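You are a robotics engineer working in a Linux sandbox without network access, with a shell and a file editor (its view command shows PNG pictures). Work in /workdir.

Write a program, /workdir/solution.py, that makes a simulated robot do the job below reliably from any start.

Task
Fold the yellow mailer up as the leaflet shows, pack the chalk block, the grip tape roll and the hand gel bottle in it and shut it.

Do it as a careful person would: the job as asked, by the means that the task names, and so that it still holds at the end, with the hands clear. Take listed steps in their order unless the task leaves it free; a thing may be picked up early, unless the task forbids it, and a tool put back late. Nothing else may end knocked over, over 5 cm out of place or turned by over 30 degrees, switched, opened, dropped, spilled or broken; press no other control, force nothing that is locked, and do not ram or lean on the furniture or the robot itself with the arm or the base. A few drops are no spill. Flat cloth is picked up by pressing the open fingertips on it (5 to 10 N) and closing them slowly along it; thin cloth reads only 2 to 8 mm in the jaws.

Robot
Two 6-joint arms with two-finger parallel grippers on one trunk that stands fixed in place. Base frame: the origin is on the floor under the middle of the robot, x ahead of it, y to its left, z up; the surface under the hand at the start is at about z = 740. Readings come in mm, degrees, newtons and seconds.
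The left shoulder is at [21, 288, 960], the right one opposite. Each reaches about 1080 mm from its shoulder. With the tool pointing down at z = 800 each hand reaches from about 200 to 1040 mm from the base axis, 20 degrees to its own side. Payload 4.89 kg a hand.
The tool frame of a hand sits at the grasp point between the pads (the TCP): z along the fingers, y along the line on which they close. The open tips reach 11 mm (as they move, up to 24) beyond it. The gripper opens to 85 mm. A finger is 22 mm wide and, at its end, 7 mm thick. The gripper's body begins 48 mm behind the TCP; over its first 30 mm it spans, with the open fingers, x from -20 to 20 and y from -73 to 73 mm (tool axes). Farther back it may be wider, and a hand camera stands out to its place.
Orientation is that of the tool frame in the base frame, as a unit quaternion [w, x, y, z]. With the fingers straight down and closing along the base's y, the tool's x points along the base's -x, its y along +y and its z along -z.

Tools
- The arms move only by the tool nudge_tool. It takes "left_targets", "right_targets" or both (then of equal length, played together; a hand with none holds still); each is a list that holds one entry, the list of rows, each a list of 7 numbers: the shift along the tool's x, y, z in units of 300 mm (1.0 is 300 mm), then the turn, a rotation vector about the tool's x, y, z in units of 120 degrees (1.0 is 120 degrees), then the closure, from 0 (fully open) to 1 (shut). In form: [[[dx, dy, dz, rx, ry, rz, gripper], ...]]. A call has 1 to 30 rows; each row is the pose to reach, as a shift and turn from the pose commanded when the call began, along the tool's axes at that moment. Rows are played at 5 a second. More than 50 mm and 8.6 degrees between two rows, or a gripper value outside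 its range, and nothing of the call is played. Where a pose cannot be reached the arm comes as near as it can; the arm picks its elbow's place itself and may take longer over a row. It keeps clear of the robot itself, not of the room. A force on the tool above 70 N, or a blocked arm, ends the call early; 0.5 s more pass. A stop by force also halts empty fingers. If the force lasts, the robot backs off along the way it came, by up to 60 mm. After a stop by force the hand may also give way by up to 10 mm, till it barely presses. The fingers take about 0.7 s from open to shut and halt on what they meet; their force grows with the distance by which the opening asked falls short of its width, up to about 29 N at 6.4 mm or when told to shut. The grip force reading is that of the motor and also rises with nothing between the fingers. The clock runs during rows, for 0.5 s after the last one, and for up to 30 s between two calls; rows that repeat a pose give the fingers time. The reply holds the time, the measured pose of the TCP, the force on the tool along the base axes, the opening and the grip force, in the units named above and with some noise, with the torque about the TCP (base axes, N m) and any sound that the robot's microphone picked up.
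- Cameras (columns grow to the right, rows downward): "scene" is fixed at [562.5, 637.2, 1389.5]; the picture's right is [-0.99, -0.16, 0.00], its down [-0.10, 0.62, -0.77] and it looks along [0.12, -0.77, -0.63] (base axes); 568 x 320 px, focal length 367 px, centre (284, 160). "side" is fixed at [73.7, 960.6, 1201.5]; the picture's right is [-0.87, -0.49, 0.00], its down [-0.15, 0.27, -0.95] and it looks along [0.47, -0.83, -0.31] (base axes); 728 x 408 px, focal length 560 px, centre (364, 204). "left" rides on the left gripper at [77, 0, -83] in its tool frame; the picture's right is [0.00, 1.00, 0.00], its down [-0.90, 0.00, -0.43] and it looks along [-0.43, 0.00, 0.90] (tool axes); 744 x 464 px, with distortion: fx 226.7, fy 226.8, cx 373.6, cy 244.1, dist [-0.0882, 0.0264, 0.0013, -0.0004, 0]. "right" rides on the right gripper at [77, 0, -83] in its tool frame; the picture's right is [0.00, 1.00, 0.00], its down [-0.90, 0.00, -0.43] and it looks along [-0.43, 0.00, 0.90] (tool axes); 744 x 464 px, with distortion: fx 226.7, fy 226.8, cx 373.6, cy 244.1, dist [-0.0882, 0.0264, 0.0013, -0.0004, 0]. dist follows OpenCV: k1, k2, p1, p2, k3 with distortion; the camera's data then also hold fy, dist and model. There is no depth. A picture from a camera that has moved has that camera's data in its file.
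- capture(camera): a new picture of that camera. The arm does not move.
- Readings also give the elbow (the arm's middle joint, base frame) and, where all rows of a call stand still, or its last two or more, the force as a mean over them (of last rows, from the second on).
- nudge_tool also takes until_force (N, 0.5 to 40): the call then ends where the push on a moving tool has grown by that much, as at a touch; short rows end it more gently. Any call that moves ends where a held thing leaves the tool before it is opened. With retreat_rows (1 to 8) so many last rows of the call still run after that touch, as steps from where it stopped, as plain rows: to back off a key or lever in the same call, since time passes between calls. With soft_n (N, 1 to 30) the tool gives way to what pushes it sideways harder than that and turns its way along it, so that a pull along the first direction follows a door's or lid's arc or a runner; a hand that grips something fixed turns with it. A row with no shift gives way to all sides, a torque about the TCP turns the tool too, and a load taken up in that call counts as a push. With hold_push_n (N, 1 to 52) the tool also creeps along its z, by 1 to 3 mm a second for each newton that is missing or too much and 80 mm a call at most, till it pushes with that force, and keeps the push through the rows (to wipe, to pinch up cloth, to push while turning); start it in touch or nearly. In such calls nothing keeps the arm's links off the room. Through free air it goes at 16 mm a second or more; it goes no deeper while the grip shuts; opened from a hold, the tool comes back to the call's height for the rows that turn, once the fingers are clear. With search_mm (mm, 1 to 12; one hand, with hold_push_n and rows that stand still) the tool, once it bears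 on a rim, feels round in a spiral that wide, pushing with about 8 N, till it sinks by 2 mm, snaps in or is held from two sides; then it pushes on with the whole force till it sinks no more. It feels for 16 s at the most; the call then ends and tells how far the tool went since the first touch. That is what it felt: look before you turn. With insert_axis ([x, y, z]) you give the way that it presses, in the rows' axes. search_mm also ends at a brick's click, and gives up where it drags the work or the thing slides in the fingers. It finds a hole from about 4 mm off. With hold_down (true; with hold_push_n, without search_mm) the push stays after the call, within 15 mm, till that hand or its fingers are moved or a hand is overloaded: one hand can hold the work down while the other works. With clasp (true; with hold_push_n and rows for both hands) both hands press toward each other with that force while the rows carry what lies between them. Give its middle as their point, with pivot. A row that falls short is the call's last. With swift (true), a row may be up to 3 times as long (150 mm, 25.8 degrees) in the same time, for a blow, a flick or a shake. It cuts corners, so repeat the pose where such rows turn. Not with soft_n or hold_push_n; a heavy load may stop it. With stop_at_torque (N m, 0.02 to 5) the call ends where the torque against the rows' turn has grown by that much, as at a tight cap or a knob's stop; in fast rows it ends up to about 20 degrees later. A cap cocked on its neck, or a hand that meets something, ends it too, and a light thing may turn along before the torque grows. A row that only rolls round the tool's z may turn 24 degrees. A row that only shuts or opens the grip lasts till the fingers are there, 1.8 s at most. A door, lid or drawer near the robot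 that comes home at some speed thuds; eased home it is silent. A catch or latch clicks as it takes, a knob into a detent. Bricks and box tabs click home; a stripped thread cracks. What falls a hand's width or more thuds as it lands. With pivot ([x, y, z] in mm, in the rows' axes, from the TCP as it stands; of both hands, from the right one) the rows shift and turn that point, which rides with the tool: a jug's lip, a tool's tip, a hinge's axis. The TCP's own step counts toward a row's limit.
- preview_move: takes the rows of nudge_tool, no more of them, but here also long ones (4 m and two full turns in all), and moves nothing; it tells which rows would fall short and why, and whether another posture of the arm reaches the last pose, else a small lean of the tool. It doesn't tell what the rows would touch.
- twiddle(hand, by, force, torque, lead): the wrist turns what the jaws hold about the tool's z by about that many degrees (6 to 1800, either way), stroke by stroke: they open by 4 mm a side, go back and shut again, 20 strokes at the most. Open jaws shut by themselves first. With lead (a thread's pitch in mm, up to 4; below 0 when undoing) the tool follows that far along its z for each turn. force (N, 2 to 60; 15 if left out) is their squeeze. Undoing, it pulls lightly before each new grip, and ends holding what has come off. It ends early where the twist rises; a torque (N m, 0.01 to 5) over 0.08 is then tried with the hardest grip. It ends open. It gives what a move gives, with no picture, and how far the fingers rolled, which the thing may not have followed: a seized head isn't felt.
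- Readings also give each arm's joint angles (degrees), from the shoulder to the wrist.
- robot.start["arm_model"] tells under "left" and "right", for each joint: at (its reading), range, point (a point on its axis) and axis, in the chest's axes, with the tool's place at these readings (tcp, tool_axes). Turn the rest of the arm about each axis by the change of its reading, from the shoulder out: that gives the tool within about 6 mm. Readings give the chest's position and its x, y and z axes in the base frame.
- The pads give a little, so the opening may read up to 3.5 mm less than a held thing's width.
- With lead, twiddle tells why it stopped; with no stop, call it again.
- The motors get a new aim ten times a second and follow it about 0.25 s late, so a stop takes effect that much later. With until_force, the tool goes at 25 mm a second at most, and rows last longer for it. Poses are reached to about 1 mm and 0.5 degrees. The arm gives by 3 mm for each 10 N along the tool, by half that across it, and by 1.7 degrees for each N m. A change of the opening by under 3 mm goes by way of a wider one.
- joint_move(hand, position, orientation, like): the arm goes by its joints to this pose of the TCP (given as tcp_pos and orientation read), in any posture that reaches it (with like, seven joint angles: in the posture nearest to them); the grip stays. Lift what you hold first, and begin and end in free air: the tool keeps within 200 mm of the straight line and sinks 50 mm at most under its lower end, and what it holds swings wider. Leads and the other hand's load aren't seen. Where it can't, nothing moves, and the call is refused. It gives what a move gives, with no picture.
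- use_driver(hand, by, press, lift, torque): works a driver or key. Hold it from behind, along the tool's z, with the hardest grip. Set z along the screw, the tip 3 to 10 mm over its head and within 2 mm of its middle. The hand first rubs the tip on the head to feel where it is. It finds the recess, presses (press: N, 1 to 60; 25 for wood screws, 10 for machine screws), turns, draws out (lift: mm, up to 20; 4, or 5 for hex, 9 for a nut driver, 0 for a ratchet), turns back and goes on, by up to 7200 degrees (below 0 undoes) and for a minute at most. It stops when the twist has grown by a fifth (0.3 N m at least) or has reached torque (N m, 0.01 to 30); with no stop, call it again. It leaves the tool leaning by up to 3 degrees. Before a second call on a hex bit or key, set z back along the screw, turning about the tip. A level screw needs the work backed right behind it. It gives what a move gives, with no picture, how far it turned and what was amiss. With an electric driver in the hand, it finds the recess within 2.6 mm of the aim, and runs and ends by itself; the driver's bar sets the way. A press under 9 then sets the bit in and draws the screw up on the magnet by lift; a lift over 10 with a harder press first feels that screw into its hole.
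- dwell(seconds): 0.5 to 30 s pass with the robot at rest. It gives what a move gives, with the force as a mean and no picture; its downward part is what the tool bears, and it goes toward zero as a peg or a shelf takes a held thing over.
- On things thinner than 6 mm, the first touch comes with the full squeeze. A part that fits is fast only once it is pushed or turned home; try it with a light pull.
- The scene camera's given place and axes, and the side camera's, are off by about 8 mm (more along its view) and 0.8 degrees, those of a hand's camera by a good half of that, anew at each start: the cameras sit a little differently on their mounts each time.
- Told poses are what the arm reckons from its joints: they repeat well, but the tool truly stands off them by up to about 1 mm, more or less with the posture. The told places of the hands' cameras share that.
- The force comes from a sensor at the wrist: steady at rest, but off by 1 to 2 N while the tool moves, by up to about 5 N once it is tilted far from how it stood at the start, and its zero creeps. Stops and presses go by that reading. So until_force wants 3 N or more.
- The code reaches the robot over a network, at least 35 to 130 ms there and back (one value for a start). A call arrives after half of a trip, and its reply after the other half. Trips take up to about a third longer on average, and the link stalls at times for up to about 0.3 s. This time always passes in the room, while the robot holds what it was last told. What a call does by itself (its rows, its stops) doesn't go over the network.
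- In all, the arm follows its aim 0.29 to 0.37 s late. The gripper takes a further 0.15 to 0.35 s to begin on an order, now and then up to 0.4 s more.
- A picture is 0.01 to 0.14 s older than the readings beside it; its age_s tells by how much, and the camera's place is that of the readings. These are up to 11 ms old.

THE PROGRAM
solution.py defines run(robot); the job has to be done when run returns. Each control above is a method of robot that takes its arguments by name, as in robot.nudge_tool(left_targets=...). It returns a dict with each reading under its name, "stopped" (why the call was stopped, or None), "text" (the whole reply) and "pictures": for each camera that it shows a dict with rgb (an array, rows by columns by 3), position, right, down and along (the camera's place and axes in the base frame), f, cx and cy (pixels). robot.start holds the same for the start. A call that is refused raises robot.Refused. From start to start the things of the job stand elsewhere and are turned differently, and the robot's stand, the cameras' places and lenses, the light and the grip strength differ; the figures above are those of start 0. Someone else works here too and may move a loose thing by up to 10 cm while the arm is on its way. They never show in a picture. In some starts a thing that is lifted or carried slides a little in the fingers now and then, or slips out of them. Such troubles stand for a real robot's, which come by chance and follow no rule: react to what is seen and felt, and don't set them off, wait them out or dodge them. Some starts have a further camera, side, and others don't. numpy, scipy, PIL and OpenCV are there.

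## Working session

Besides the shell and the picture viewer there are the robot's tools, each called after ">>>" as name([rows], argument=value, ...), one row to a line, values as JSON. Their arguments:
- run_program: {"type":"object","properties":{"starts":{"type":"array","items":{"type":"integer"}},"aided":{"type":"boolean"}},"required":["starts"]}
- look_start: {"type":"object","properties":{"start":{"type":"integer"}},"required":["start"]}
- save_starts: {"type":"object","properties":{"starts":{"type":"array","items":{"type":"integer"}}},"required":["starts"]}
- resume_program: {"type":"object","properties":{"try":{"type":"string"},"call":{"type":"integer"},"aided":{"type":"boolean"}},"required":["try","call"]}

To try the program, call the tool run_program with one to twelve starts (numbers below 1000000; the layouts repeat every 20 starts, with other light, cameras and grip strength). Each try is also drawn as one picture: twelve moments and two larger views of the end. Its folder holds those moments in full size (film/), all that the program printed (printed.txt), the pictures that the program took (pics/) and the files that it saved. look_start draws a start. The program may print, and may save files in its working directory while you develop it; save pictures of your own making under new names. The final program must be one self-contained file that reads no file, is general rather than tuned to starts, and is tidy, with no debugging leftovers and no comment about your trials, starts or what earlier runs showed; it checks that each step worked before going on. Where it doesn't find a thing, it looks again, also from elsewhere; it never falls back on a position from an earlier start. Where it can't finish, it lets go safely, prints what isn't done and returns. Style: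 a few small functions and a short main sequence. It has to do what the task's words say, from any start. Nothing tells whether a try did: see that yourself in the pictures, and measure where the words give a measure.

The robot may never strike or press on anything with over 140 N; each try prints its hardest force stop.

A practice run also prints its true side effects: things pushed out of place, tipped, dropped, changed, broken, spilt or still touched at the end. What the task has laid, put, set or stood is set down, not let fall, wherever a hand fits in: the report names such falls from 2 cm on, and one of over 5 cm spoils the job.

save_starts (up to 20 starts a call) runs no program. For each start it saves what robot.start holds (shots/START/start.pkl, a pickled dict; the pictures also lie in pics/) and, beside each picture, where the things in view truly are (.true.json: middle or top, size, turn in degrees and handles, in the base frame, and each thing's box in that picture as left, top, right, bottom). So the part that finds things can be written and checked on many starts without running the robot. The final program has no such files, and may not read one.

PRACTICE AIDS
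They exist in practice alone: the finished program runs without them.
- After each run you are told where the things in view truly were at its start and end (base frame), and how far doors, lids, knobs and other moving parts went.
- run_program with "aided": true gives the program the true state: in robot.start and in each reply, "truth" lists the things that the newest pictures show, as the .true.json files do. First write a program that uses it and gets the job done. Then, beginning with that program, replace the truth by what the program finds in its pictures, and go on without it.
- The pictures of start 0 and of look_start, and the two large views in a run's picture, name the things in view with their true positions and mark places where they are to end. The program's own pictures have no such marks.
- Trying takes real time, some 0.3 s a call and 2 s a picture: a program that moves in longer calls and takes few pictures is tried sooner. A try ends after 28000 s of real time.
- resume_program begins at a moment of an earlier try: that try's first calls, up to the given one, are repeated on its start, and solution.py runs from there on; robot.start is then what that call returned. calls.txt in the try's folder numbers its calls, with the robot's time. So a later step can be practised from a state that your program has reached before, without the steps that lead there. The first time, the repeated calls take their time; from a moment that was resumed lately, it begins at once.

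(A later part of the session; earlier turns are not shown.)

View /workdir/tmp/left0.png

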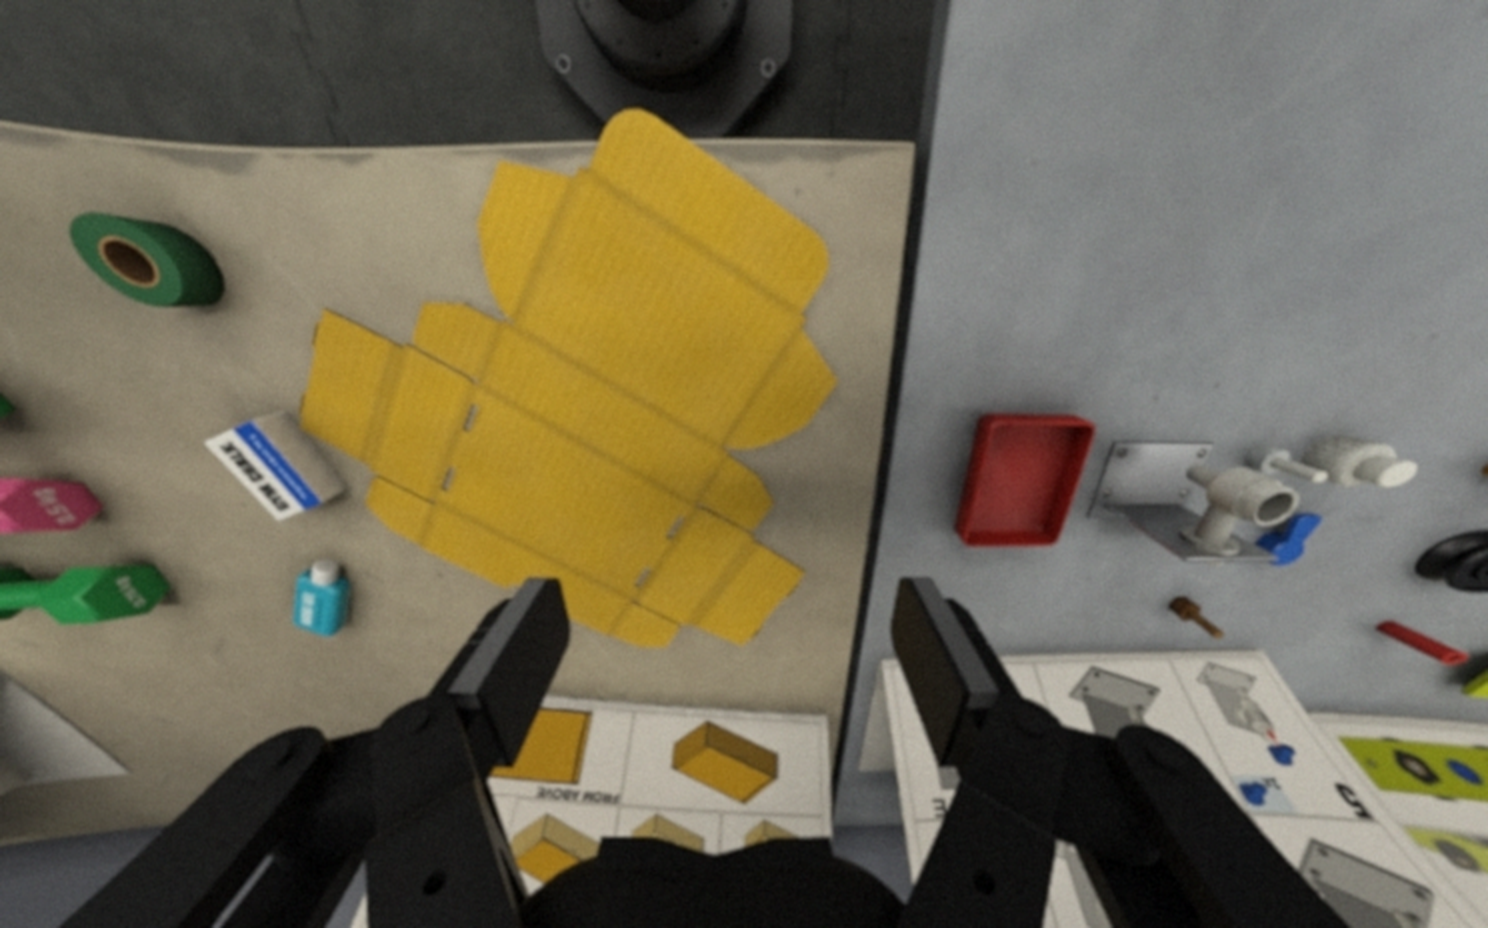

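View /workdir/tmp/scene0.png

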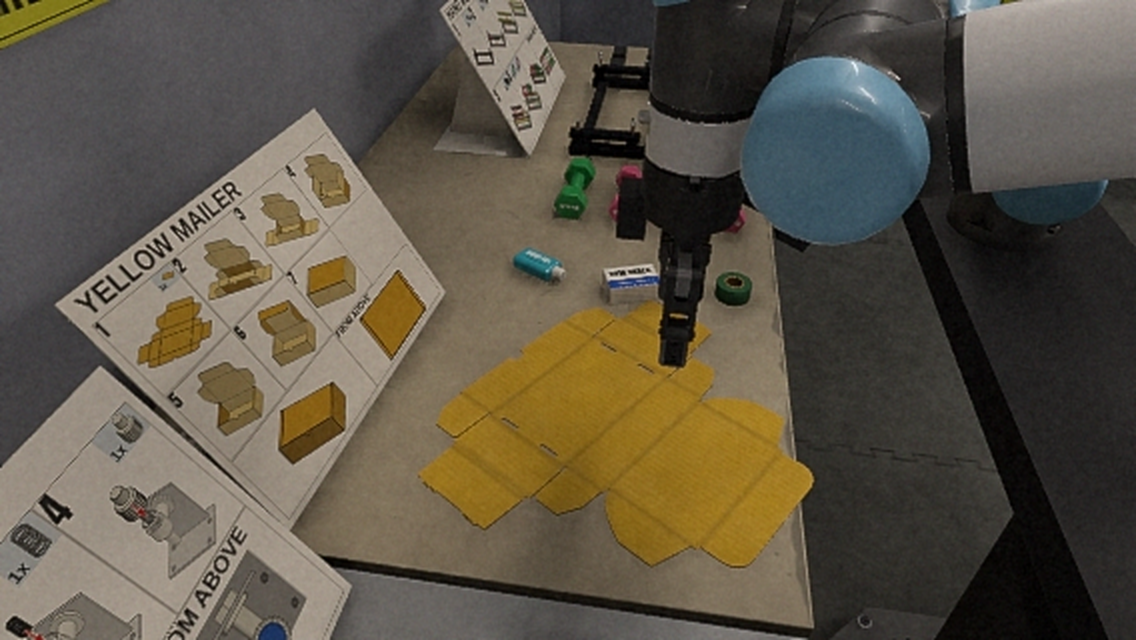

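```bash
cd /workdir; python3 -c "
from PIL import Image
for c,n in [('scene',0),('left',0)]:
    ims=[Image.open(f'shots/{s}/pics/000_{c}.png').convert('RGB') for s in range(20)]
    w,h=(496,309) if c=='left' else (496,280)
    M=Image.new('RGB',(w*4,h*5))
    for i,im in enumerate(ims): M.paste(im.resize((w,h),Image.LANCZOS),((i%4)*w,(i//4)*h))
    M.save(f'tmp/all_{c}.png')
"
cat > tmp/parts.py <<'E'
import json,glob,numpy as np
P={}
for s in range(20):
    T={}
    for f in glob.glob(f'shots/{s}/pics/*.true.json'):
        for t in json.load(open(f))['things']: T[t['name']]=t
    m=T['yellow mailer']; a=np.radians(m['yaw']); R=np.array([[np.cos(a),np.sin(a)],[-np.sin(a),np.cos(a)]])
    c=np.array(m['centre'][:2])
    for n,t in T.items():
        if 'mailer' in n:
            for k in ('centre','pivot','top'):
                if k in t: P.setdefault((n,k),[]).append(R@(np.array(t[k][:2])-c))
            if 'handles' in t: P.setdefault((n,'handle'),[]).append(R@(np.array(t['handles'][0][:2])-c))
            if 'axis' in t: P.setdefault((n,'axis'),[]).append(R@(np.array(t['axis'][:2]))); P.setdefault((n,'so'),[]).append(t['shut_open'])
for k in sorted(P): print(k,len(P[k]),np.mean(P[k],0).round(1),np.std(P[k],0).round(1))
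E
python3 tmp/parts.py
```

```text
('yellow mailer', 'centre') 20 [0. 0.] [0. 0.]
('yellow mailer back wall', 'axis') 12 [ 1. -0.] [0. 0.]
('yellow mailer back wall', 'centre') 12 [ 0.3 87. ] [0.6 0.4]
('yellow mailer back wall', 'pivot') 12 [ 0.3 59.1] [0.4 0.3]
('yellow mailer back wall', 'so') 12 [90.  0.] [0. 0.]
('yellow mailer front wall', 'axis') 11 [-1.  0.] [0. 0.]
('yellow mailer front wall', 'centre') 11 [ -0.2 -86.2] [0.5 0.6]
('yellow mailer front wall', 'pivot') 11 [ -0.1 -58.9] [0.3 0.4]
('yellow mailer front wall', 'so') 11 [90.  0.] [0. 0.]
('yellow mailer inside', 'top') 20 [0.1 4. ] [0.3 0.3]
('yellow mailer left back ear', 'axis') 13 [0. 1.] [0. 0.]
('yellow mailer left back ear', 'centre') 13 [-120.7   85.5] [0.5 0.6]
('yellow mailer left back ear', 'handle') 13 [-141.6   81.6] [0.6 0.6]
('yellow mailer left back ear', 'pivot') 13 [-94.5  87.7] [0.7 0.6]
('yellow mailer left back ear', 'so') 13 [90.  0.] [0. 0.]
('yellow mailer left front ear', 'axis') 16 [0. 1.] [0. 0.]
('yellow mailer left front ear', 'centre') 16 [-121.2  -84.8] [0.4 0.8]
('yellow mailer left front ear', 'handle') 16 [-142.   -80.9] [0.4 0.9]
('yellow mailer left front ear', 'pivot') 16 [-95.1 -86.9] [0.5 0.8]
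('yellow mailer left front ear', 'so') 16 [90.  0.] [0. 0.]
('yellow mailer left inner wall', 'axis') 17 [0. 1.] [0. 0.]
('yellow mailer left inner wall', 'centre') 17 [-187.1    0.4] [0.3 1. ]
('yellow mailer left inner wall', 'handle') 17 [-206.5    0.4] [0.4 1.1]
('yellow mailer left inner wall', 'pivot') 17 [-160.     0.4] [0.4 0.9]
('yellow mailer left inner wall', 'so') 17 [90.  0.] [0. 0.]
('yellow mailer left lid wing', 'axis') 7 [-0.  1.] [0. 0.]
('yellow mailer left lid wing', 'centre') 7 [-106.8  173.2] [0.7 0.7]
('yellow mailer left lid wing', 'handle') 7 [-124.5  186.3] [0.9 0.6]
('yellow mailer left lid wing', 'pivot') 7 [-86.6 170.1] [0.8 0.5]
('yellow mailer left lid wing', 'so') 7 [90.  0.] [0. 0.]
('yellow mailer left outer wall', 'axis') 17 [0. 1.] [0. 0.]
('yellow mailer left outer wall', 'centre') 17 [-126.     0.4] [0.3 0.9]
('yellow mailer left outer wall', 'pivot') 17 [-98.3   0.4] [0.4 0.7]
('yellow mailer left outer wall', 'so') 17 [90.  0.] [0. 0.]
('yellow mailer left wall top', 'axis') 17 [0. 1.] [0. 0.]
('yellow mailer left wall top', 'centre') 17 [-156.8    0.4] [0.3 1. ]
('yellow mailer left wall top', 'pivot') 17 [-153.3    0.5] [0.4 0.9]
('yellow mailer left wall top', 'so') 17 [90.  0.] [0. 0.]
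('yellow mailer lid', 'axis') 5 [ 1. -0.] [0. 0.]
('yellow mailer lid', 'centre') 5 [  0.5 171.9] [0.8 0.3]
('yellow mailer lid', 'pivot') 5 [  0.3 114.3] [0.6 0.2]
('yellow mailer lid', 'so') 5 [90.  0.] [0. 0.]
('yellow mailer right back ear', 'axis') 3 [ 0. -1.] [0. 0.]
('yellow mailer right back ear', 'centre') 3 [120.6  86.4] [0.3 0.1]
('yellow mailer right back ear', 'handle') 3 [141.7  82.7] [0.4 0.2]
('yellow mailer right back ear', 'pivot') 3 [94.8 88.1] [0.6 0.2]
('yellow mailer right back ear', 'so') 3 [90.  0.] [0. 0.]
('yellow mailer right front ear', 'axis') 5 [-0. -1.] [0. 0.]
('yellow mailer right front ear', 'centre') 5 [120.7 -85.8] [0.2 0.6]
('yellow mailer right front ear', 'handle') 5 [141.7 -82.1] [0.6 0.6]
('yellow mailer right front ear', 'pivot') 5 [ 94.5 -87.6] [0.4 0.3]
('yellow mailer right front ear', 'so') 5 [90.  0.] [0. 0.]
('yellow mailer right inner wall', 'axis') 3 [ 0. -1.] [0. 0.]
('yellow mailer right inner wall', 'centre') 3 [187.1   0.2] [0.1 0.9]
('yellow mailer right inner wall', 'handle') 3 [206.2   0.3] [0.2 0.8]
('yellow mailer right inner wall', 'pivot') 3 [160.3   0.2] [0.2 0.7]
('yellow mailer right inner wall', 'so') 3 [90.  0.] [0. 0.]
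('yellow mailer right lid wing', 'axis') 2 [ 0. -1.] [0. 0.]
('yellow mailer right lid wing', 'centre') 2 [106.6 173.7] [0.3 0.3]
('yellow mailer right lid wing', 'handle') 2 [124.5 186.9] [0.2 0.1]
('yellow mailer right lid wing', 'pivot') 2 [ 86.5 170.7] [0.4 0.3]
('yellow mailer right lid wing', 'so') 2 [90.  0.] [0. 0.]
('yellow mailer right outer wall', 'axis') 5 [-0. -1.] [0. 0.]
('yellow mailer right outer wall', 'centre') 5 [126.4   0.4] [0.2 0.7]
('yellow mailer right outer wall', 'pivot') 5 [98.4  0.2] [0.1 0.6]
('yellow mailer right outer wall', 'so') 5 [90.  0.] [0. 0.]
('yellow mailer right wall top', 'axis') 4 [ 0. -1.] [0. 0.]
('yellow mailer right wall top', 'centre') 4 [157.    0.7] [0.3 0.8]
('yellow mailer right wall top', 'pivot') 4 [153.4   0.8] [0.4 1.1]
('yellow mailer right wall top', 'so') 4 [90.  0.] [0. 0.]
('yellow mailer tuck flap', 'axis') 3 [1. 0.] [0. 0.]
('yellow mailer tuck flap', 'centre') 3 [ -0.3 253. ] [1.3 0.4]
('yellow mailer tuck flap', 'handle') 3 [-1.000e-01  2.689e+02] [1.7 0.5]
('yellow mailer tuck flap', 'pivot') 3 [-2.000e-01  2.288e+02] [1.4 0.1]
('yellow mailer tuck flap', 'so') 3 [90.  0.] [0. 0.]
```

View /workdir/tmp/all_scene.png

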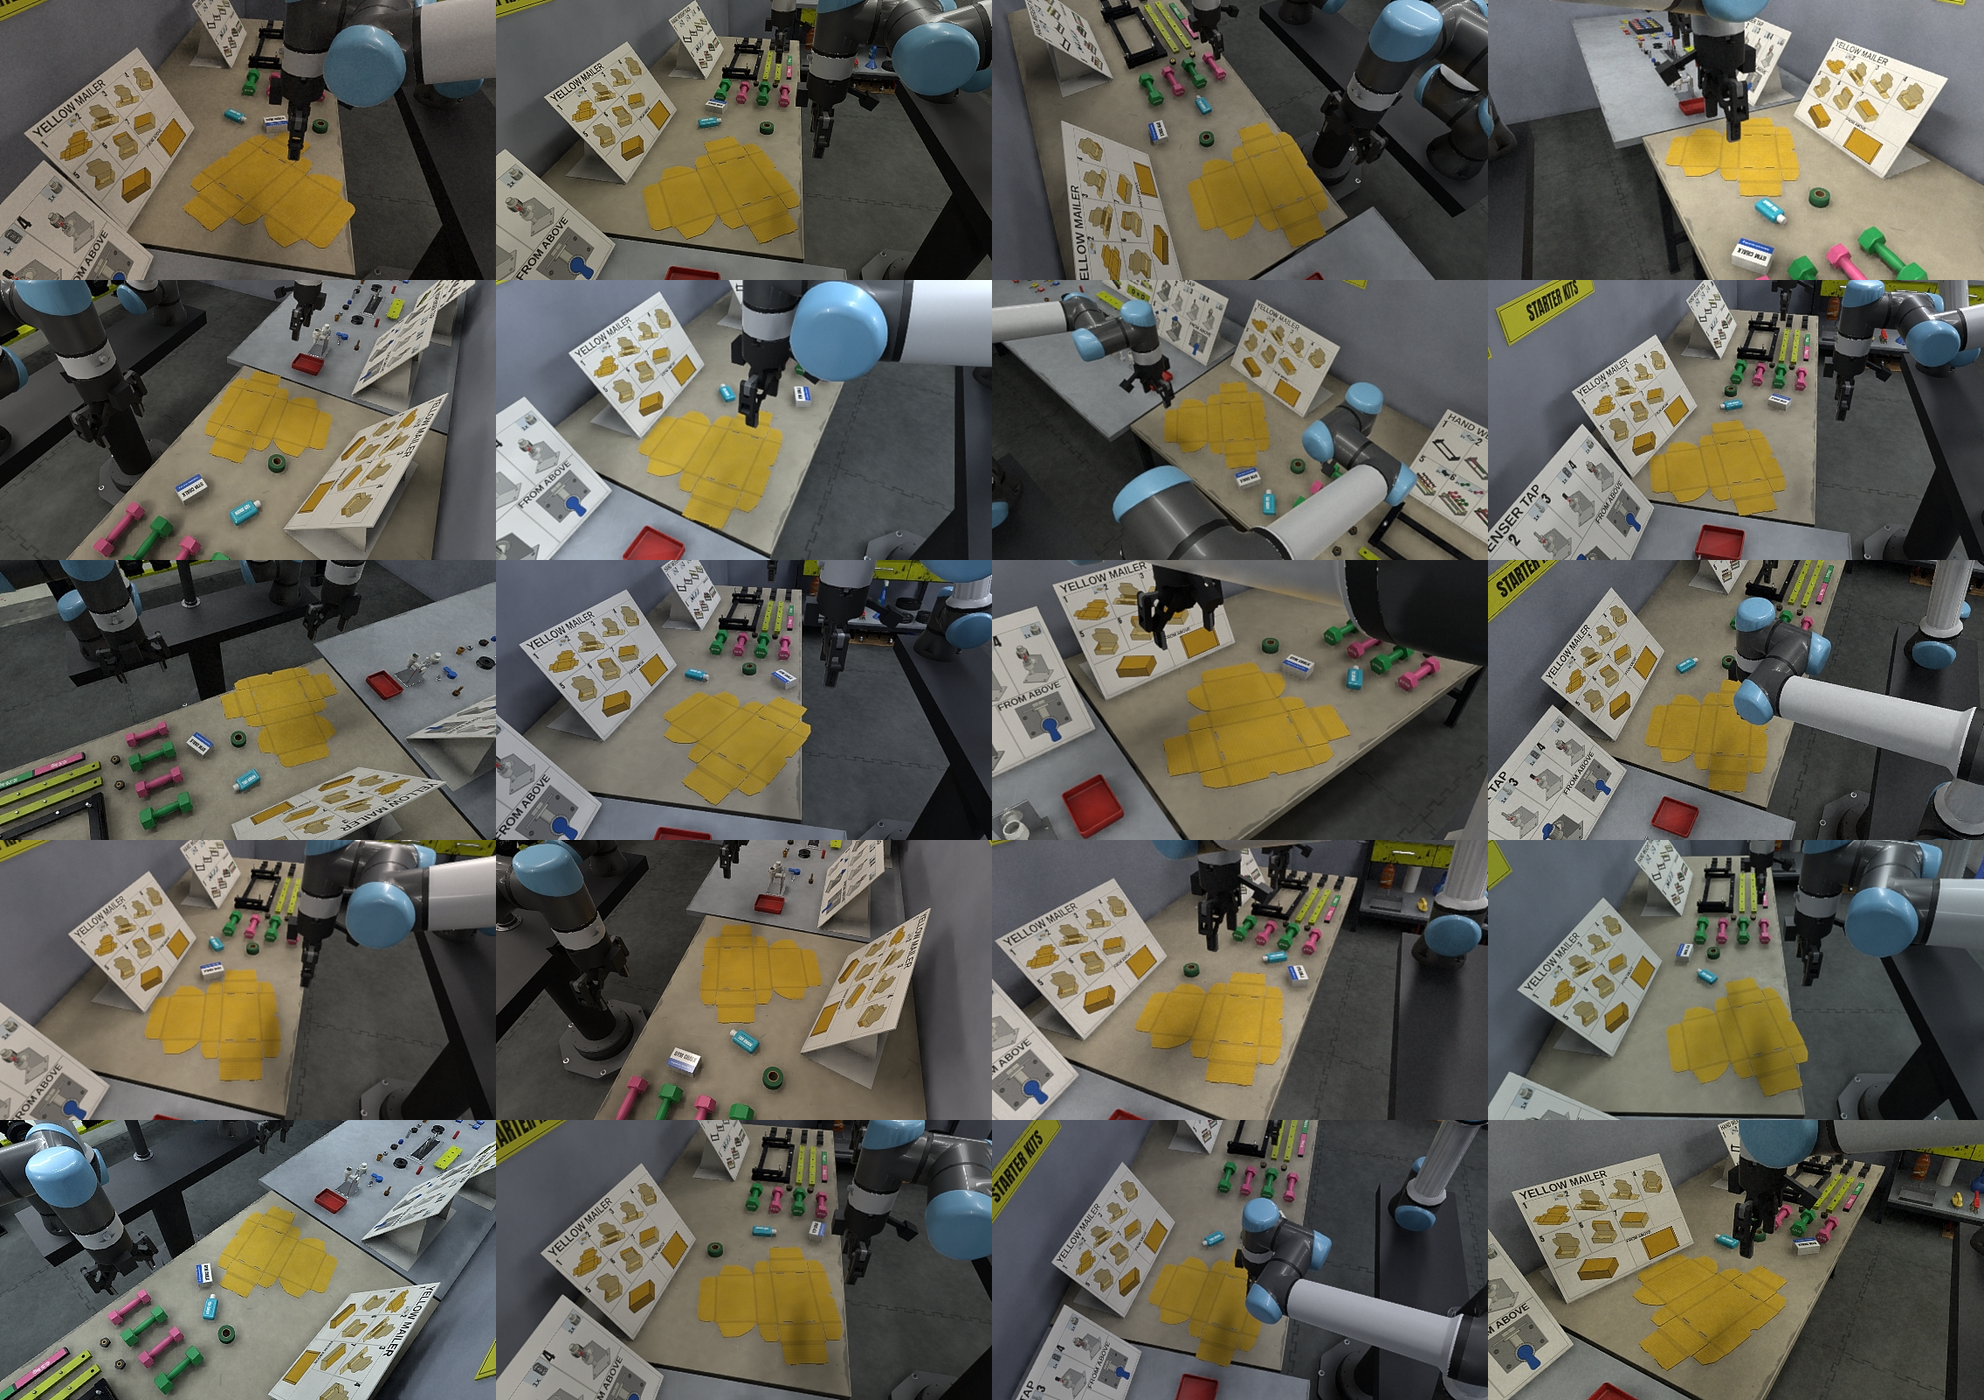

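View /workdir/tmp/all_left.png

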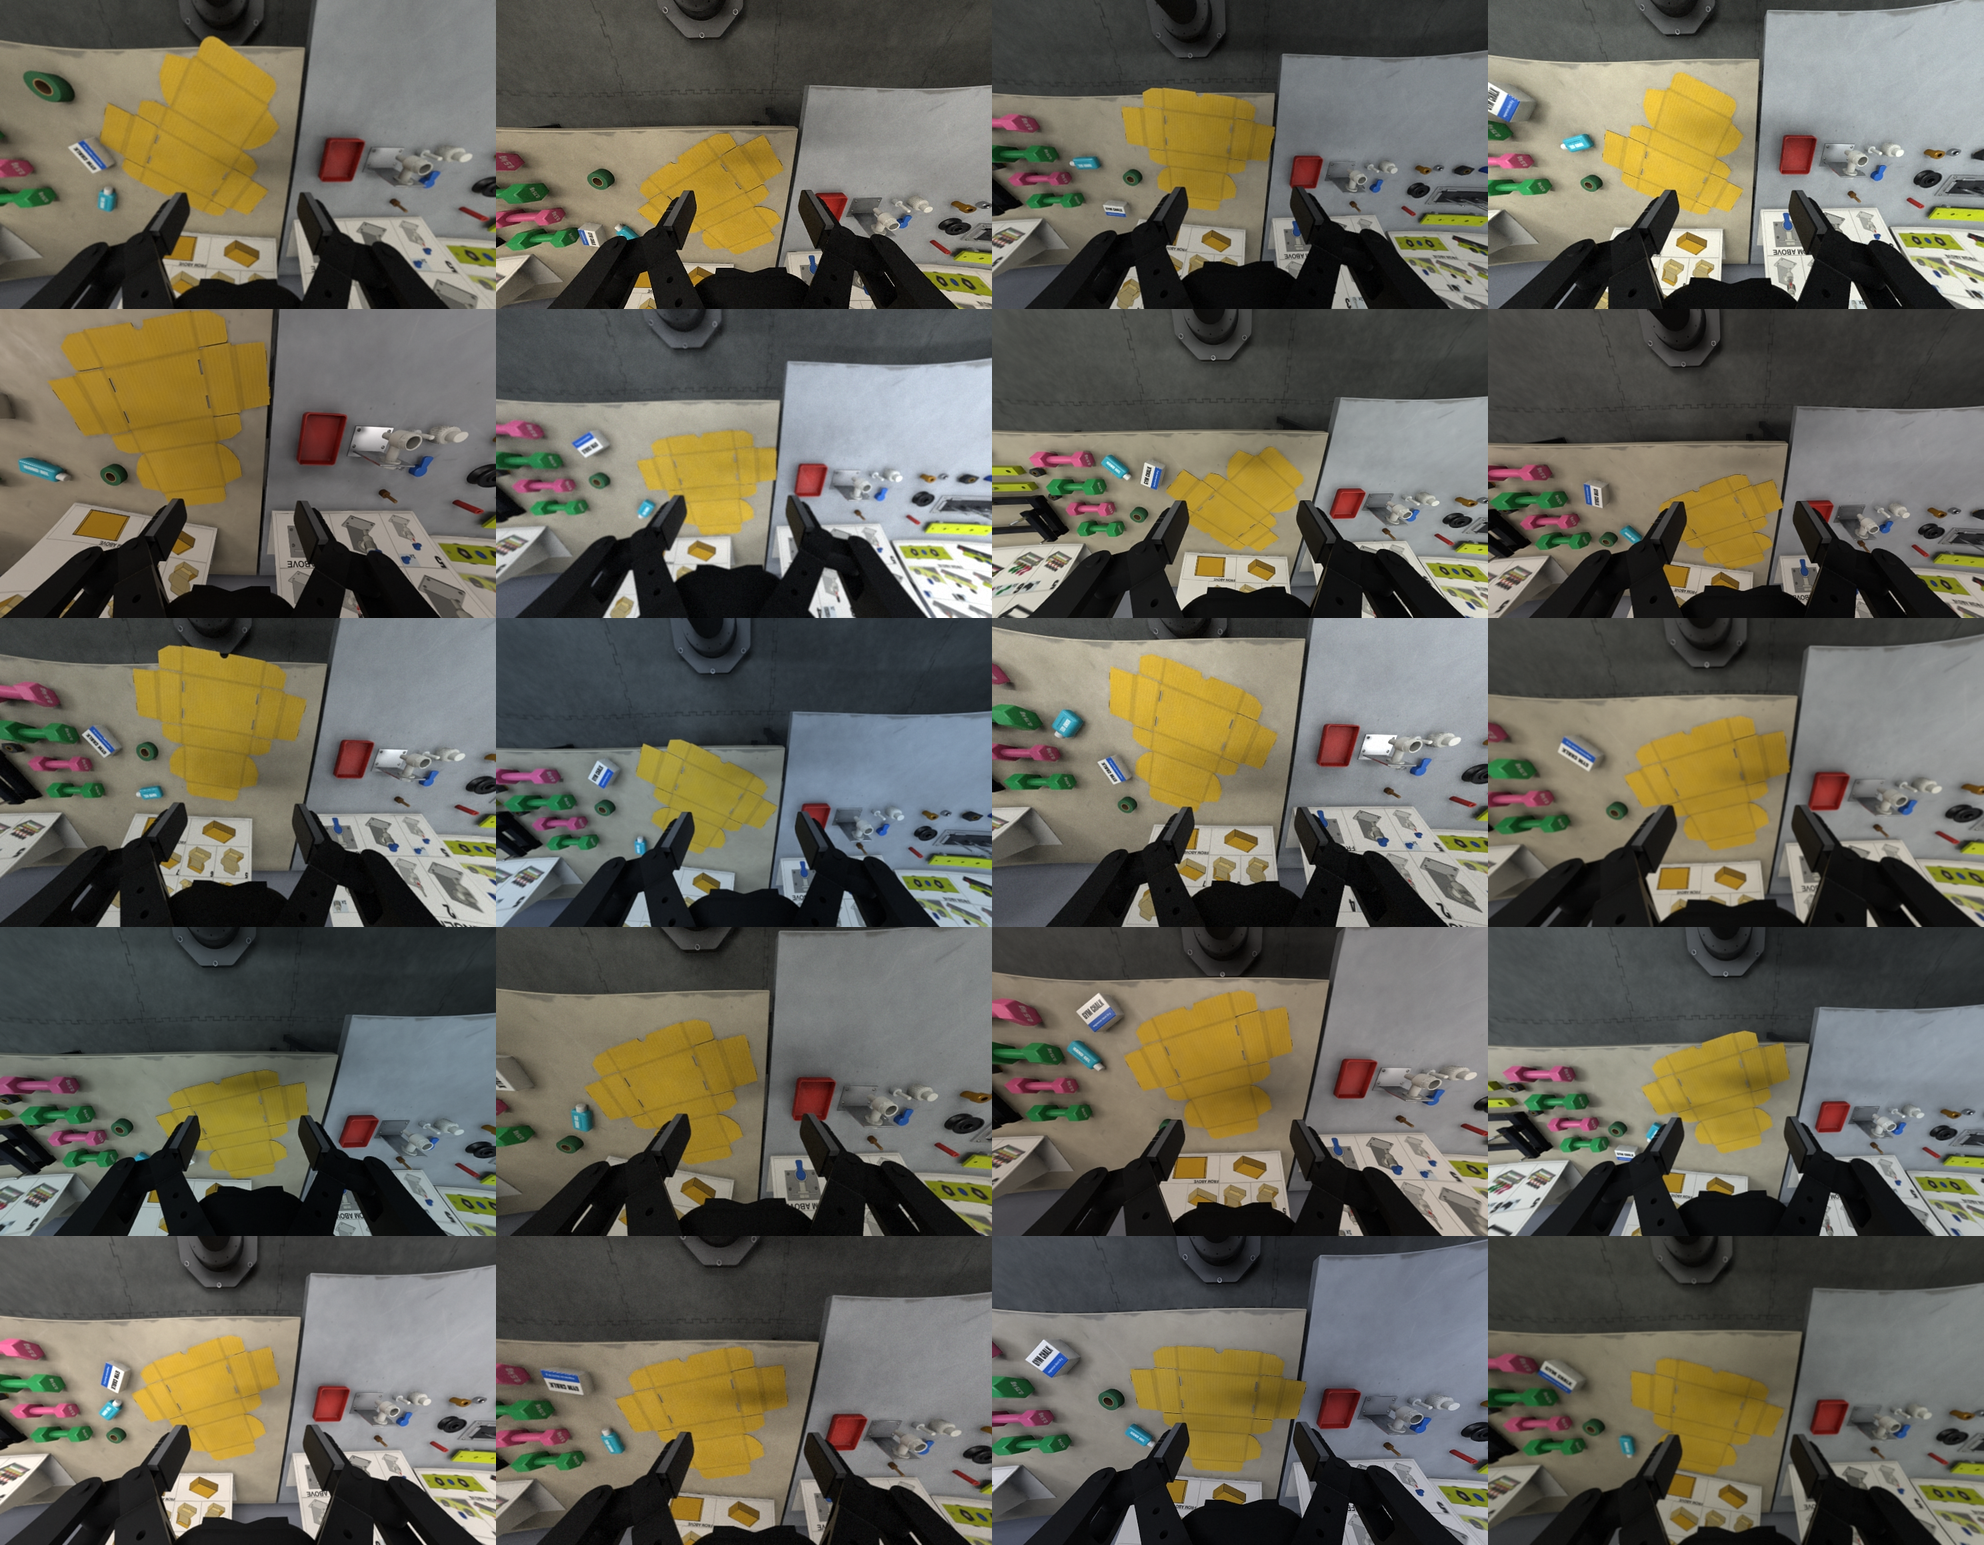

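```bash
cd /workdir; cat > tmp/tri.py <<'E'
import pickle,numpy as np
d=pickle.load(open('shots/0/start.pkl','rb'))
def ray(c,u,v):
    r=c['along']+c['right']*(u-c['cx'])/c['f']+c['down']*(v-c['cy'])/c['f']; return r/np.linalg.norm(r)
def onz(c,u,v,z=740):
    r=ray(c,u,v); return c['position']+r*(z-c['position'][2])/r[2]
s=d['pictures']['scene']; t=d['pictures']['side']
print(onz(s,146,263),onz(s,222,147))
def tri(a,b):
    A=np.zeros((3,3));B=np.zeros(3)
    for c,uv in ((s,a),(t,b)):
        r=ray(c,*uv);M=np.eye(3)-np.outer(r,r);A+=M;B+=M@c['position']
    return np.linalg.solve(A,B)
print(tri((27,151),(117,122)),tri((157,54),(263,99)))
print(onz(s,407,314),onz(s,385,100),onz(s,150,275))
E
python3 tmp/tri.py
```

```text
[918.41227876 231.4201819  740.        ] [ 876.81454309 -179.86337999  740.        ]
[1066.47600637  223.68962134 1010.94126284] [1011.02711606 -170.89577023 1017.68782171]
[392.5635323 259.7728368 740.       ] [ 391.49407542 -532.96721075  740.        ] [897.69681933 257.04100059 740.        ]
```

```bash
cd /workdir; cat > lib0.py <<'E'
import numpy as np, cv2, pickle
from scipy.spatial.transform import Rotation as Rot

def unit(v):
    v = np.asarray(v, float); return v / np.linalg.norm(v)

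def frame(z, x):
    z = unit(z); x = np.asarray(x, float); x = unit(x - z * (x @ z))
    return np.column_stack([x, np.cross(z, x), z])

def quat2R(q):
    return Rot.from_quat([q[1], q[2], q[3], q[0]]).as_matrix()

class Arms:
    def __init__(s, robot):
        s.robot = robot; s.last = robot.start
        s.p = {}; s.R = {}; s.g = {}
        for h in ('left', 'right'):
            s.sync(h); s.g[h] = min(1, max(0, 1 - s.last[h + '_grip_width'] / 85.0))
    def sync(s, h):
        s.p[h] = np.array(s.last[h + '_tcp_pos'], float); s.R[h] = quat2R(s.last[h + '_orientation'])
    def play(s, paths, **kw):
        n = max(len(v) for v in paths.values())
        for i in range(0, n, 30):
            args = {}; ends = {}
            for h, path in paths.items():
                part = [path[min(j, len(path) - 1)] for j in range(i, min(i + 30, n))]
                rows = [list(s.R[h].T @ (p - s.p[h]) / 300) + list(np.degrees(Rot.from_matrix(s.R[h].T @ R).as_rotvec()) / 120) + [g] for p, R, g in part]
                args[h + '_targets'] = [[[float(v) for v in r] for r in rows]]; ends[h] = part[-1]
            s.last = s.robot.nudge_tool(**args, **kw)
            for h, e in ends.items():
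                s.p[h], s.R[h], s.g[h] = e
            if s.last['stopped']:
                print('STOP', s.last['stopped'])
                for h in paths: s.sync(h)
                break
        return s.last
    def line(s, a, b, mm=40, deg=8):
        rv = Rot.from_matrix(a[1].T @ b[1]).as_rotvec()
        n = int(max(1, np.ceil(np.linalg.norm(b[0] - a[0]) / mm), np.ceil(np.degrees(np.linalg.norm(rv)) / deg)))
        return [(a[0] + (b[0] - a[0]) * t, a[1] @ Rot.from_rotvec(rv * t).as_matrix(), a[2] + (b[2] - a[2]) * t) for t in np.arange(1, n + 1) / n]
    def pose(s, h): return (s.p[h], s.R[h], s.g[h])
    def go(s, h, p=None, R=None, g=None, mm=40, deg=8, **kw):
        b = (s.p[h] if p is None else np.array(p, float), s.R[h] if R is None else R, s.g[h] if g is None else g)
        return s.play({h: s.line(s.pose(h), b, mm, deg)}, **kw)
E
cat > mk.sh <<'E'
#!/bin/bash
cat "$@" > /workdir/solution.py
E
chmod +x mk.sh
cat > e1.py <<'E'
def camera_pose(eye, look, up):
    # tool pose that puts the hand camera at eye
    along = unit(look); down = -np.asarray(up, float); down = unit(down - along * (down @ along)); right = np.cross(down, along)
    Ct = np.column_stack([[0, 1, 0], [-0.903, 0, -0.43], [-0.43, 0, 0.903]])
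    R = np.column_stack([right, down, along]) @ np.linalg.inv(Ct)
    R = Rot.from_matrix(R).as_matrix()
    return np.asarray(eye) - R @ [77, 0, -83], R

def run(robot):
    A = Arms(robot)
    pics = []
    def cap(h):
        r = robot.capture(camera=h); pics.append(r['pictures'][h]); return r
    r = A.go('left', g=1.0); print(r['text'], list(r), list(r['pictures']))
    cap('left')
    bl = np.array([918, 231, 740.]); br = np.array([877, -180, 740.]); tl = np.array([1060, 217, 1013.])
    ex = br - bl; ey = tl - bl; n = unit(np.cross(ex, ey))
    print(n)
    for u, v, d in [(0.5, 0.55, 230), (0.25, 0.70, 150), (0.5, 0.70, 150), (0.75, 0.70, 150), (0.7, 0.45, 150), (0.45, 0.45, 150), (0.25, 0.45, 150)]:
        c = bl + ex * u + ey * v
        p, R = camera_pose(c + n * d + unit(ey) * 35, -n, -unit(ey))
        print(p, R[:, 2])
        if p[2] < 800: p[2] = 800
        r = A.go('left', p, R); print(r['left_tcp_pos'], r['left_joint angles'], r['stopped'])
        cap('left')
    A.go('left', [640, 30, 950], frame([0, 0, -1], [-1, 0, 0]))
    for p in ([640, 30, 950], [560, 60, 880], [660, -10, 850], [700, 80, 830], [580, -110, 830], [560, 130, 830], [470, 60, 830]):
        A.go('left', p, frame([-0.43, 0, -0.903], [-1, 0, 0])); cap('left')
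    pickle.dump(pics, open('e1.pkl', 'wb'))
E
./mk.sh lib0.py e1.py
```

```text
(no output)
```

>>> run_program(starts=[0])

```text
start 0: the program ran to its end; ended at 29 s after 31 calls; force stops 0; side effects: none; picture: runs/002_start0/film.png
truly, at the start (base frame, mm): yellow mailer middle [641.0, -12.0, 741.0], turned 57.0 degrees; chalk block middle [600.0, -236.0, 755.0], turned -159.0 degrees; yellow mailer inside top [638.0, -10.0, 743.0], turned 57.0 degrees; grip tape roll middle [454.0, -252.0, 752.0], turned 126.0 degrees; hand gel bottle middle [739.0, -265.0, 751.0], turned 152.0 degrees; vinyl hand weight middle [456.0, -490.0, 761.0], turned 0.0 degrees; vinyl hand weight middle [544.0, -490.0, 764.0], turned 0.0 degrees; yellow mailer right lid wing middle [553.0, 172.0, 741.0], turned to 0.0 degrees (shut 90.0, open 0.0); yellow mailer lid middle [496.0, 81.0, 741.0], turned to -0.0 degrees (shut 90.0, open 0.0); yellow mailer right back ear middle [634.0, 136.0, 741.0], turned to 0.0 degrees (shut 90.0, open 0.0); yellow mailer back wall middle [568.0, 35.0, 741.0], turned to -0.0 degrees (shut 90.0, open 0.0); yellow mailer tuck flap middle [428.0, 124.0, 741.0], turned to -0.0 degrees (shut 90.0, open 0.0); vinyl hand weight middle [632.0, -490.0, 761.0], turned 0.0 degrees; yellow mailer right outer wall middle [709.0, 95.0, 741.0], turned to -0.0 degrees (shut 90.0, open 0.0); yellow mailer left lid wing middle [438.0, -9.0, 741.0], turned to 0.0 degrees (shut 90.0, open 0.0); yellow mailer right wall top middle [725.0, 121.0, 741.0], turned to 0.0 degrees (shut 90.0, open 0.0)
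truly, at the end (base frame, mm): yellow mailer middle [641.0, -12.0, 741.0], turned 57.0 degrees; chalk block middle [600.0, -236.0, 755.0], turned -159.0 degrees; yellow mailer inside top [638.0, -10.0, 743.0], turned 57.0 degrees; grip tape roll middle [454.0, -252.0, 752.0], turned 126.0 degrees; hand gel bottle middle [739.0, -265.0, 751.0], turned 152.0 degrees; yellow mailer tuck flap middle [428.0, 124.0, 741.0], turned to -0.0 degrees (shut 90.0, open 0.0); yellow mailer lid middle [496.0, 81.0, 741.0], turned to -0.0 degrees (shut 90.0, open 0.0); yellow mailer right lid wing middle [553.0, 172.0, 741.0], turned to 0.0 degrees (shut 90.0, open 0.0); yellow mailer back wall middle [568.0, 35.0, 741.0], turned to -0.0 degrees (shut 90.0, open 0.0); yellow mailer left lid wing middle [438.0, -9.0, 741.0], turned to 0.0 degrees (shut 90.0, open 0.0); yellow mailer right back ear middle [634.0, 136.0, 741.0], turned to 0.0 degrees (shut 90.0, open 0.0); yellow mailer left back ear middle [504.0, -68.0, 741.0], turned to 0.0 degrees (shut 90.0, open 0.0); yellow mailer right outer wall middle [709.0, 95.0, 741.0], turned to -0.0 degrees (shut 90.0, open 0.0); vinyl hand weight middle [456.0, -490.0, 761.0], turned 0.0 degrees; vinyl hand weight middle [544.0, -490.0, 764.0], turned 0.0 degrees; yellow mailer right wall top middle [725.0, 121.0, 741.0], turned to 0.0 degrees (shut 90.0, open 0.0)
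truly, parts that move: yellow mailer right lid wing turns from 90 (shut) to 0 (open) degrees: 0 at the start, 0 to 0 on the way, 0 at the end; yellow mailer lid turns from 90 (shut) to 0 (open) degrees: -0 at the start, -0 to -0 on the way, -0 at the end; yellow mailer right back ear turns from 90 (shut) to 0 (open) degrees: 0 at the start, 0 to 0 on the way, 0 at the end; yellow mailer back wall turns from 90 (shut) to 0 (open) degrees: -0 at the start, -0 to -0 on the way, -0 at the end; yellow mailer tuck flap turns from 90 (shut) to 0 (open) degrees: -0 at the start, -0 to -0 on the way, -0 at the end; yellow mailer right outer wall turns from 90 (shut) to 0 (open) degrees: -0 at the start, -0 to -0 on the way, -0 at the end; yellow mailer left lid wing turns from 90 (shut) to 0 (open) degrees: 0 at the start, 0 to 0 on the way, 0 at the end; yellow mailer right wall top turns from 90 (shut) to 0 (open) degrees: 0 at the start, 0 to 0 on the way, 0 at the end
t: 2.0
left_tcp_pos: [543.5, 138.3, 995.8]
left_orientation: [0.0, 0.0, 1.0, 0.0]
left_wrist_force: [-0.7, 0.9, 0.3]
left_mean force: [-0.62, 0.65, 0.54]
left_ft_torque: [-0.13, -0.1, -0.01]
left_grip_width: 0.0
left_grasp_force: 23.0
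left_joint angles: [16.4, 10.4, 0.0, 100.5, 111.0, 90.0, 16.4]
left_elbow: [131.9, 392.0, 1378.1]
right_tcp_pos: [486.9, -408.2, 999.4]
right_orientation: [0.0, -0.001, 1.0, 0.0]
right_wrist_force: [-0.3, 0.5, 0.7]
right_mean force: [-0.16, 0.47, 0.37]
right_ft_torque: [-0.07, -0.04, 0.0]
right_grip_width: 85.1
right_grasp_force: 0.2
right_joint angles: [-16.7, -8.3, 0.0, 119.0, 110.8, 90.0, -16.8]
right_elbow: [3.0, -396.1, 1380.9]
left joints allow a turn about the tool's z of: [190.0, -150.0]
chest position: [0.1, -0.1, 959.9]
chest axes: [[1.0, 0.0, 0.0], [0.0, 1.0, 0.0], [0.0, 0.0, 1.0]] ['stopped', 'text', 't', 'left_tcp_pos', 'left_orientation', 'left_wrist_force', 'left_mean force', 'left_ft_torque', 'left_grip_width', 'left_grasp_force', 'left_joint angles', 'left_elbow', 'right_tcp_pos', 'right_orientation', 'right_wrist_force', 'right_mean force', 'right_ft_torque', 'right_grip_width', 'right_grasp_force', 'right_joint angles', 'right_elbow', "left joints allow a turn about the tool's z of", 'chest position', 'chest axes', 'pictures'] []
[-0.88186994  0.08797243  0.46321298]
[ 899.78097091   25.40042749 1007.64787402] [ 0.59801553 -0.05988697 -0.799244  ]
[899.5, 25.1, 1007.4] [18.9, 49.0, 0.0, 55.2, 140.2, 97.8, 10.6] None
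[1001.88056575  119.01263336 1011.54083525] [ 0.59801553 -0.05988697 -0.799244  ]
[1001.6, 118.6, 1011.6] [10.7, 59.4, 0.0, 35.1, 131.2, 92.8, 3.9] None
[ 991.63056575   16.26263336 1011.54083525] [ 0.59801553 -0.05988697 -0.799244  ]
[991.0, 16.0, 1011.9] [17.6, 68.7, 0.0, 16.6, 121.6, 97.1, 9.5] None
[ 981.38056575  -86.48736664 1011.54083525] [ 0.59801553 -0.05988697 -0.799244  ]
[987.7, -11.1, 1011.3] [19.3, 76.3, 0.0, 1.2, 113.8, 98.0, 10.9] None
[947.93056575 -62.43736664 943.29083525] [ 0.59801553 -0.05988697 -0.799244  ]
[954.5, 12.8, 944.2] [18.5, 61.2, 0.0, 41.7, 139.4, 97.5, 10.2] None
[958.18056575  40.31263336 943.29083525] [ 0.59801553 -0.05988697 -0.799244  ]
[964.5, 115.5, 943.6] [11.4, 55.4, 0.0, 53.1, 145.4, 93.2, 4.5] None
[966.38056575 122.51263336 943.29083525] [ 0.59801553 -0.05988697 -0.799244  ]
[973.4, 197.4, 943.3] [5.4, 52.9, 0.0, 58.1, 147.9, 89.7, -0.3] None
```

```bash
cd /workdir; ls -R runs/002_start0 | head -70; cat runs/002_start0/calls.txt | head -40
```

```text
runs/002_start0:
calls.txt
e1.pkl
film
film.png
pics
printed.txt
solution.py

runs/002_start0/film:
00_0s.png
01_5s.png
02_5s.png
03_11s.png
04_11s.png
05_17s.png
06_17s.png
07_22s.png
08_22s.png
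09_28s.png
10_28s.png
11_29s.png

runs/002_start0/pics:
000_left.json
000_left.png
000_right.json
000_right.png
000_scene.json
000_scene.png
000_side.json
000_side.png
002_left.json
002_left.png
004_left.json
004_left.png
007_left.json
007_left.png
009_left.json
009_left.png
011_left.json
011_left.png
014_left.json
014_left.png
016_left.json
016_left.png
018_left.json
018_left.png
022_left.json
022_left.png
024_left.json
024_left.png
026_left.json
026_left.png
029_left.json
029_left.png
031_left.json
031_left.png
034_left.json
034_left.png
036_left.json
036_left.png
1 2.0 s nudge_tool
2 2.1 s capture
3 4.9 s nudge_tool
4 5.0 s capture
5 6.6 s nudge_tool
6 6.7 s capture
7 8.1 s nudge_tool
8 8.3 s capture
9 9.4 s nudge_tool
10 9.5 s capture
11 10.9 s nudge_tool
12 11.0 s capture
13 12.4 s nudge_tool
14 12.5 s capture
15 13.9 s nudge_tool
16 14.0 s capture
17 16.6 s nudge_tool
18 18.2 s nudge_tool
19 18.4 s capture
20 19.8 s nudge_tool
21 19.9 s capture
22 21.6 s nudge_tool
23 21.7 s capture
24 23.1 s nudge_tool
25 23.2 s capture
26 25.2 s nudge_tool
27 25.4 s capture
28 27.5 s nudge_tool
29 27.7 s capture
30 29.1 s nudge_tool
31 29.2 s capture
```

```bash
cd /workdir; cat > tmp/rect.py <<'E'
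import pickle,numpy as np,cv2
def project(c,P):
    d=P-c['position']; X=np.stack([d@c['right'],d@c['down'],d@c['along']],-1)
    z=np.maximum(X[...,2],1e-3); x=X[...,0]/z;y=X[...,1]/z
    if 'dist' in c:
        k1,k2,p1,p2,k3=c['dist']; r2=x*x+y*y; k=1+k1*r2+k2*r2*r2+k3*r2**3
        x,y=x*k+2*p1*x*y+p2*(r2+2*x*x), y*k+p1*(r2+2*y*y)+2*p2*x*y
    return np.stack([x*c['f']+c['cx'],y*c.get('fy',c['f'])+c['cy']],-1)
def rect(c,o,ex,ey,w,h,s):
    u,v=np.meshgrid(np.arange(int(w*s))/s,np.arange(int(h*s))/s)
    P=o+u[...,None]*ex+v[...,None]*ey
    m=project(c,P).astype(np.float32)
    return cv2.remap(c['rgb'],m[...,0],m[...,1],cv2.INTER_CUBIC)
def save(n,im): cv2.imwrite(n,im[...,::-1])
if __name__=='__main__':
    pics=pickle.load(open('runs/002_start0/e1.pkl','rb'))
    bl = np.array([918, 231, 740.]); br = np.array([877, -180, 740.]); tl = np.array([1060, 217, 1013.])
    ex=(br-bl)/np.linalg.norm(br-bl); ey=(bl-tl)/np.linalg.norm(bl-tl)
    for i in range(1,8):
        save(f'tmp/leaf{i}.png',rect(pics[i],tl,ex,ey,420,310,3.5))
E
python3 tmp/rect.py
```

```text
(no output)
```

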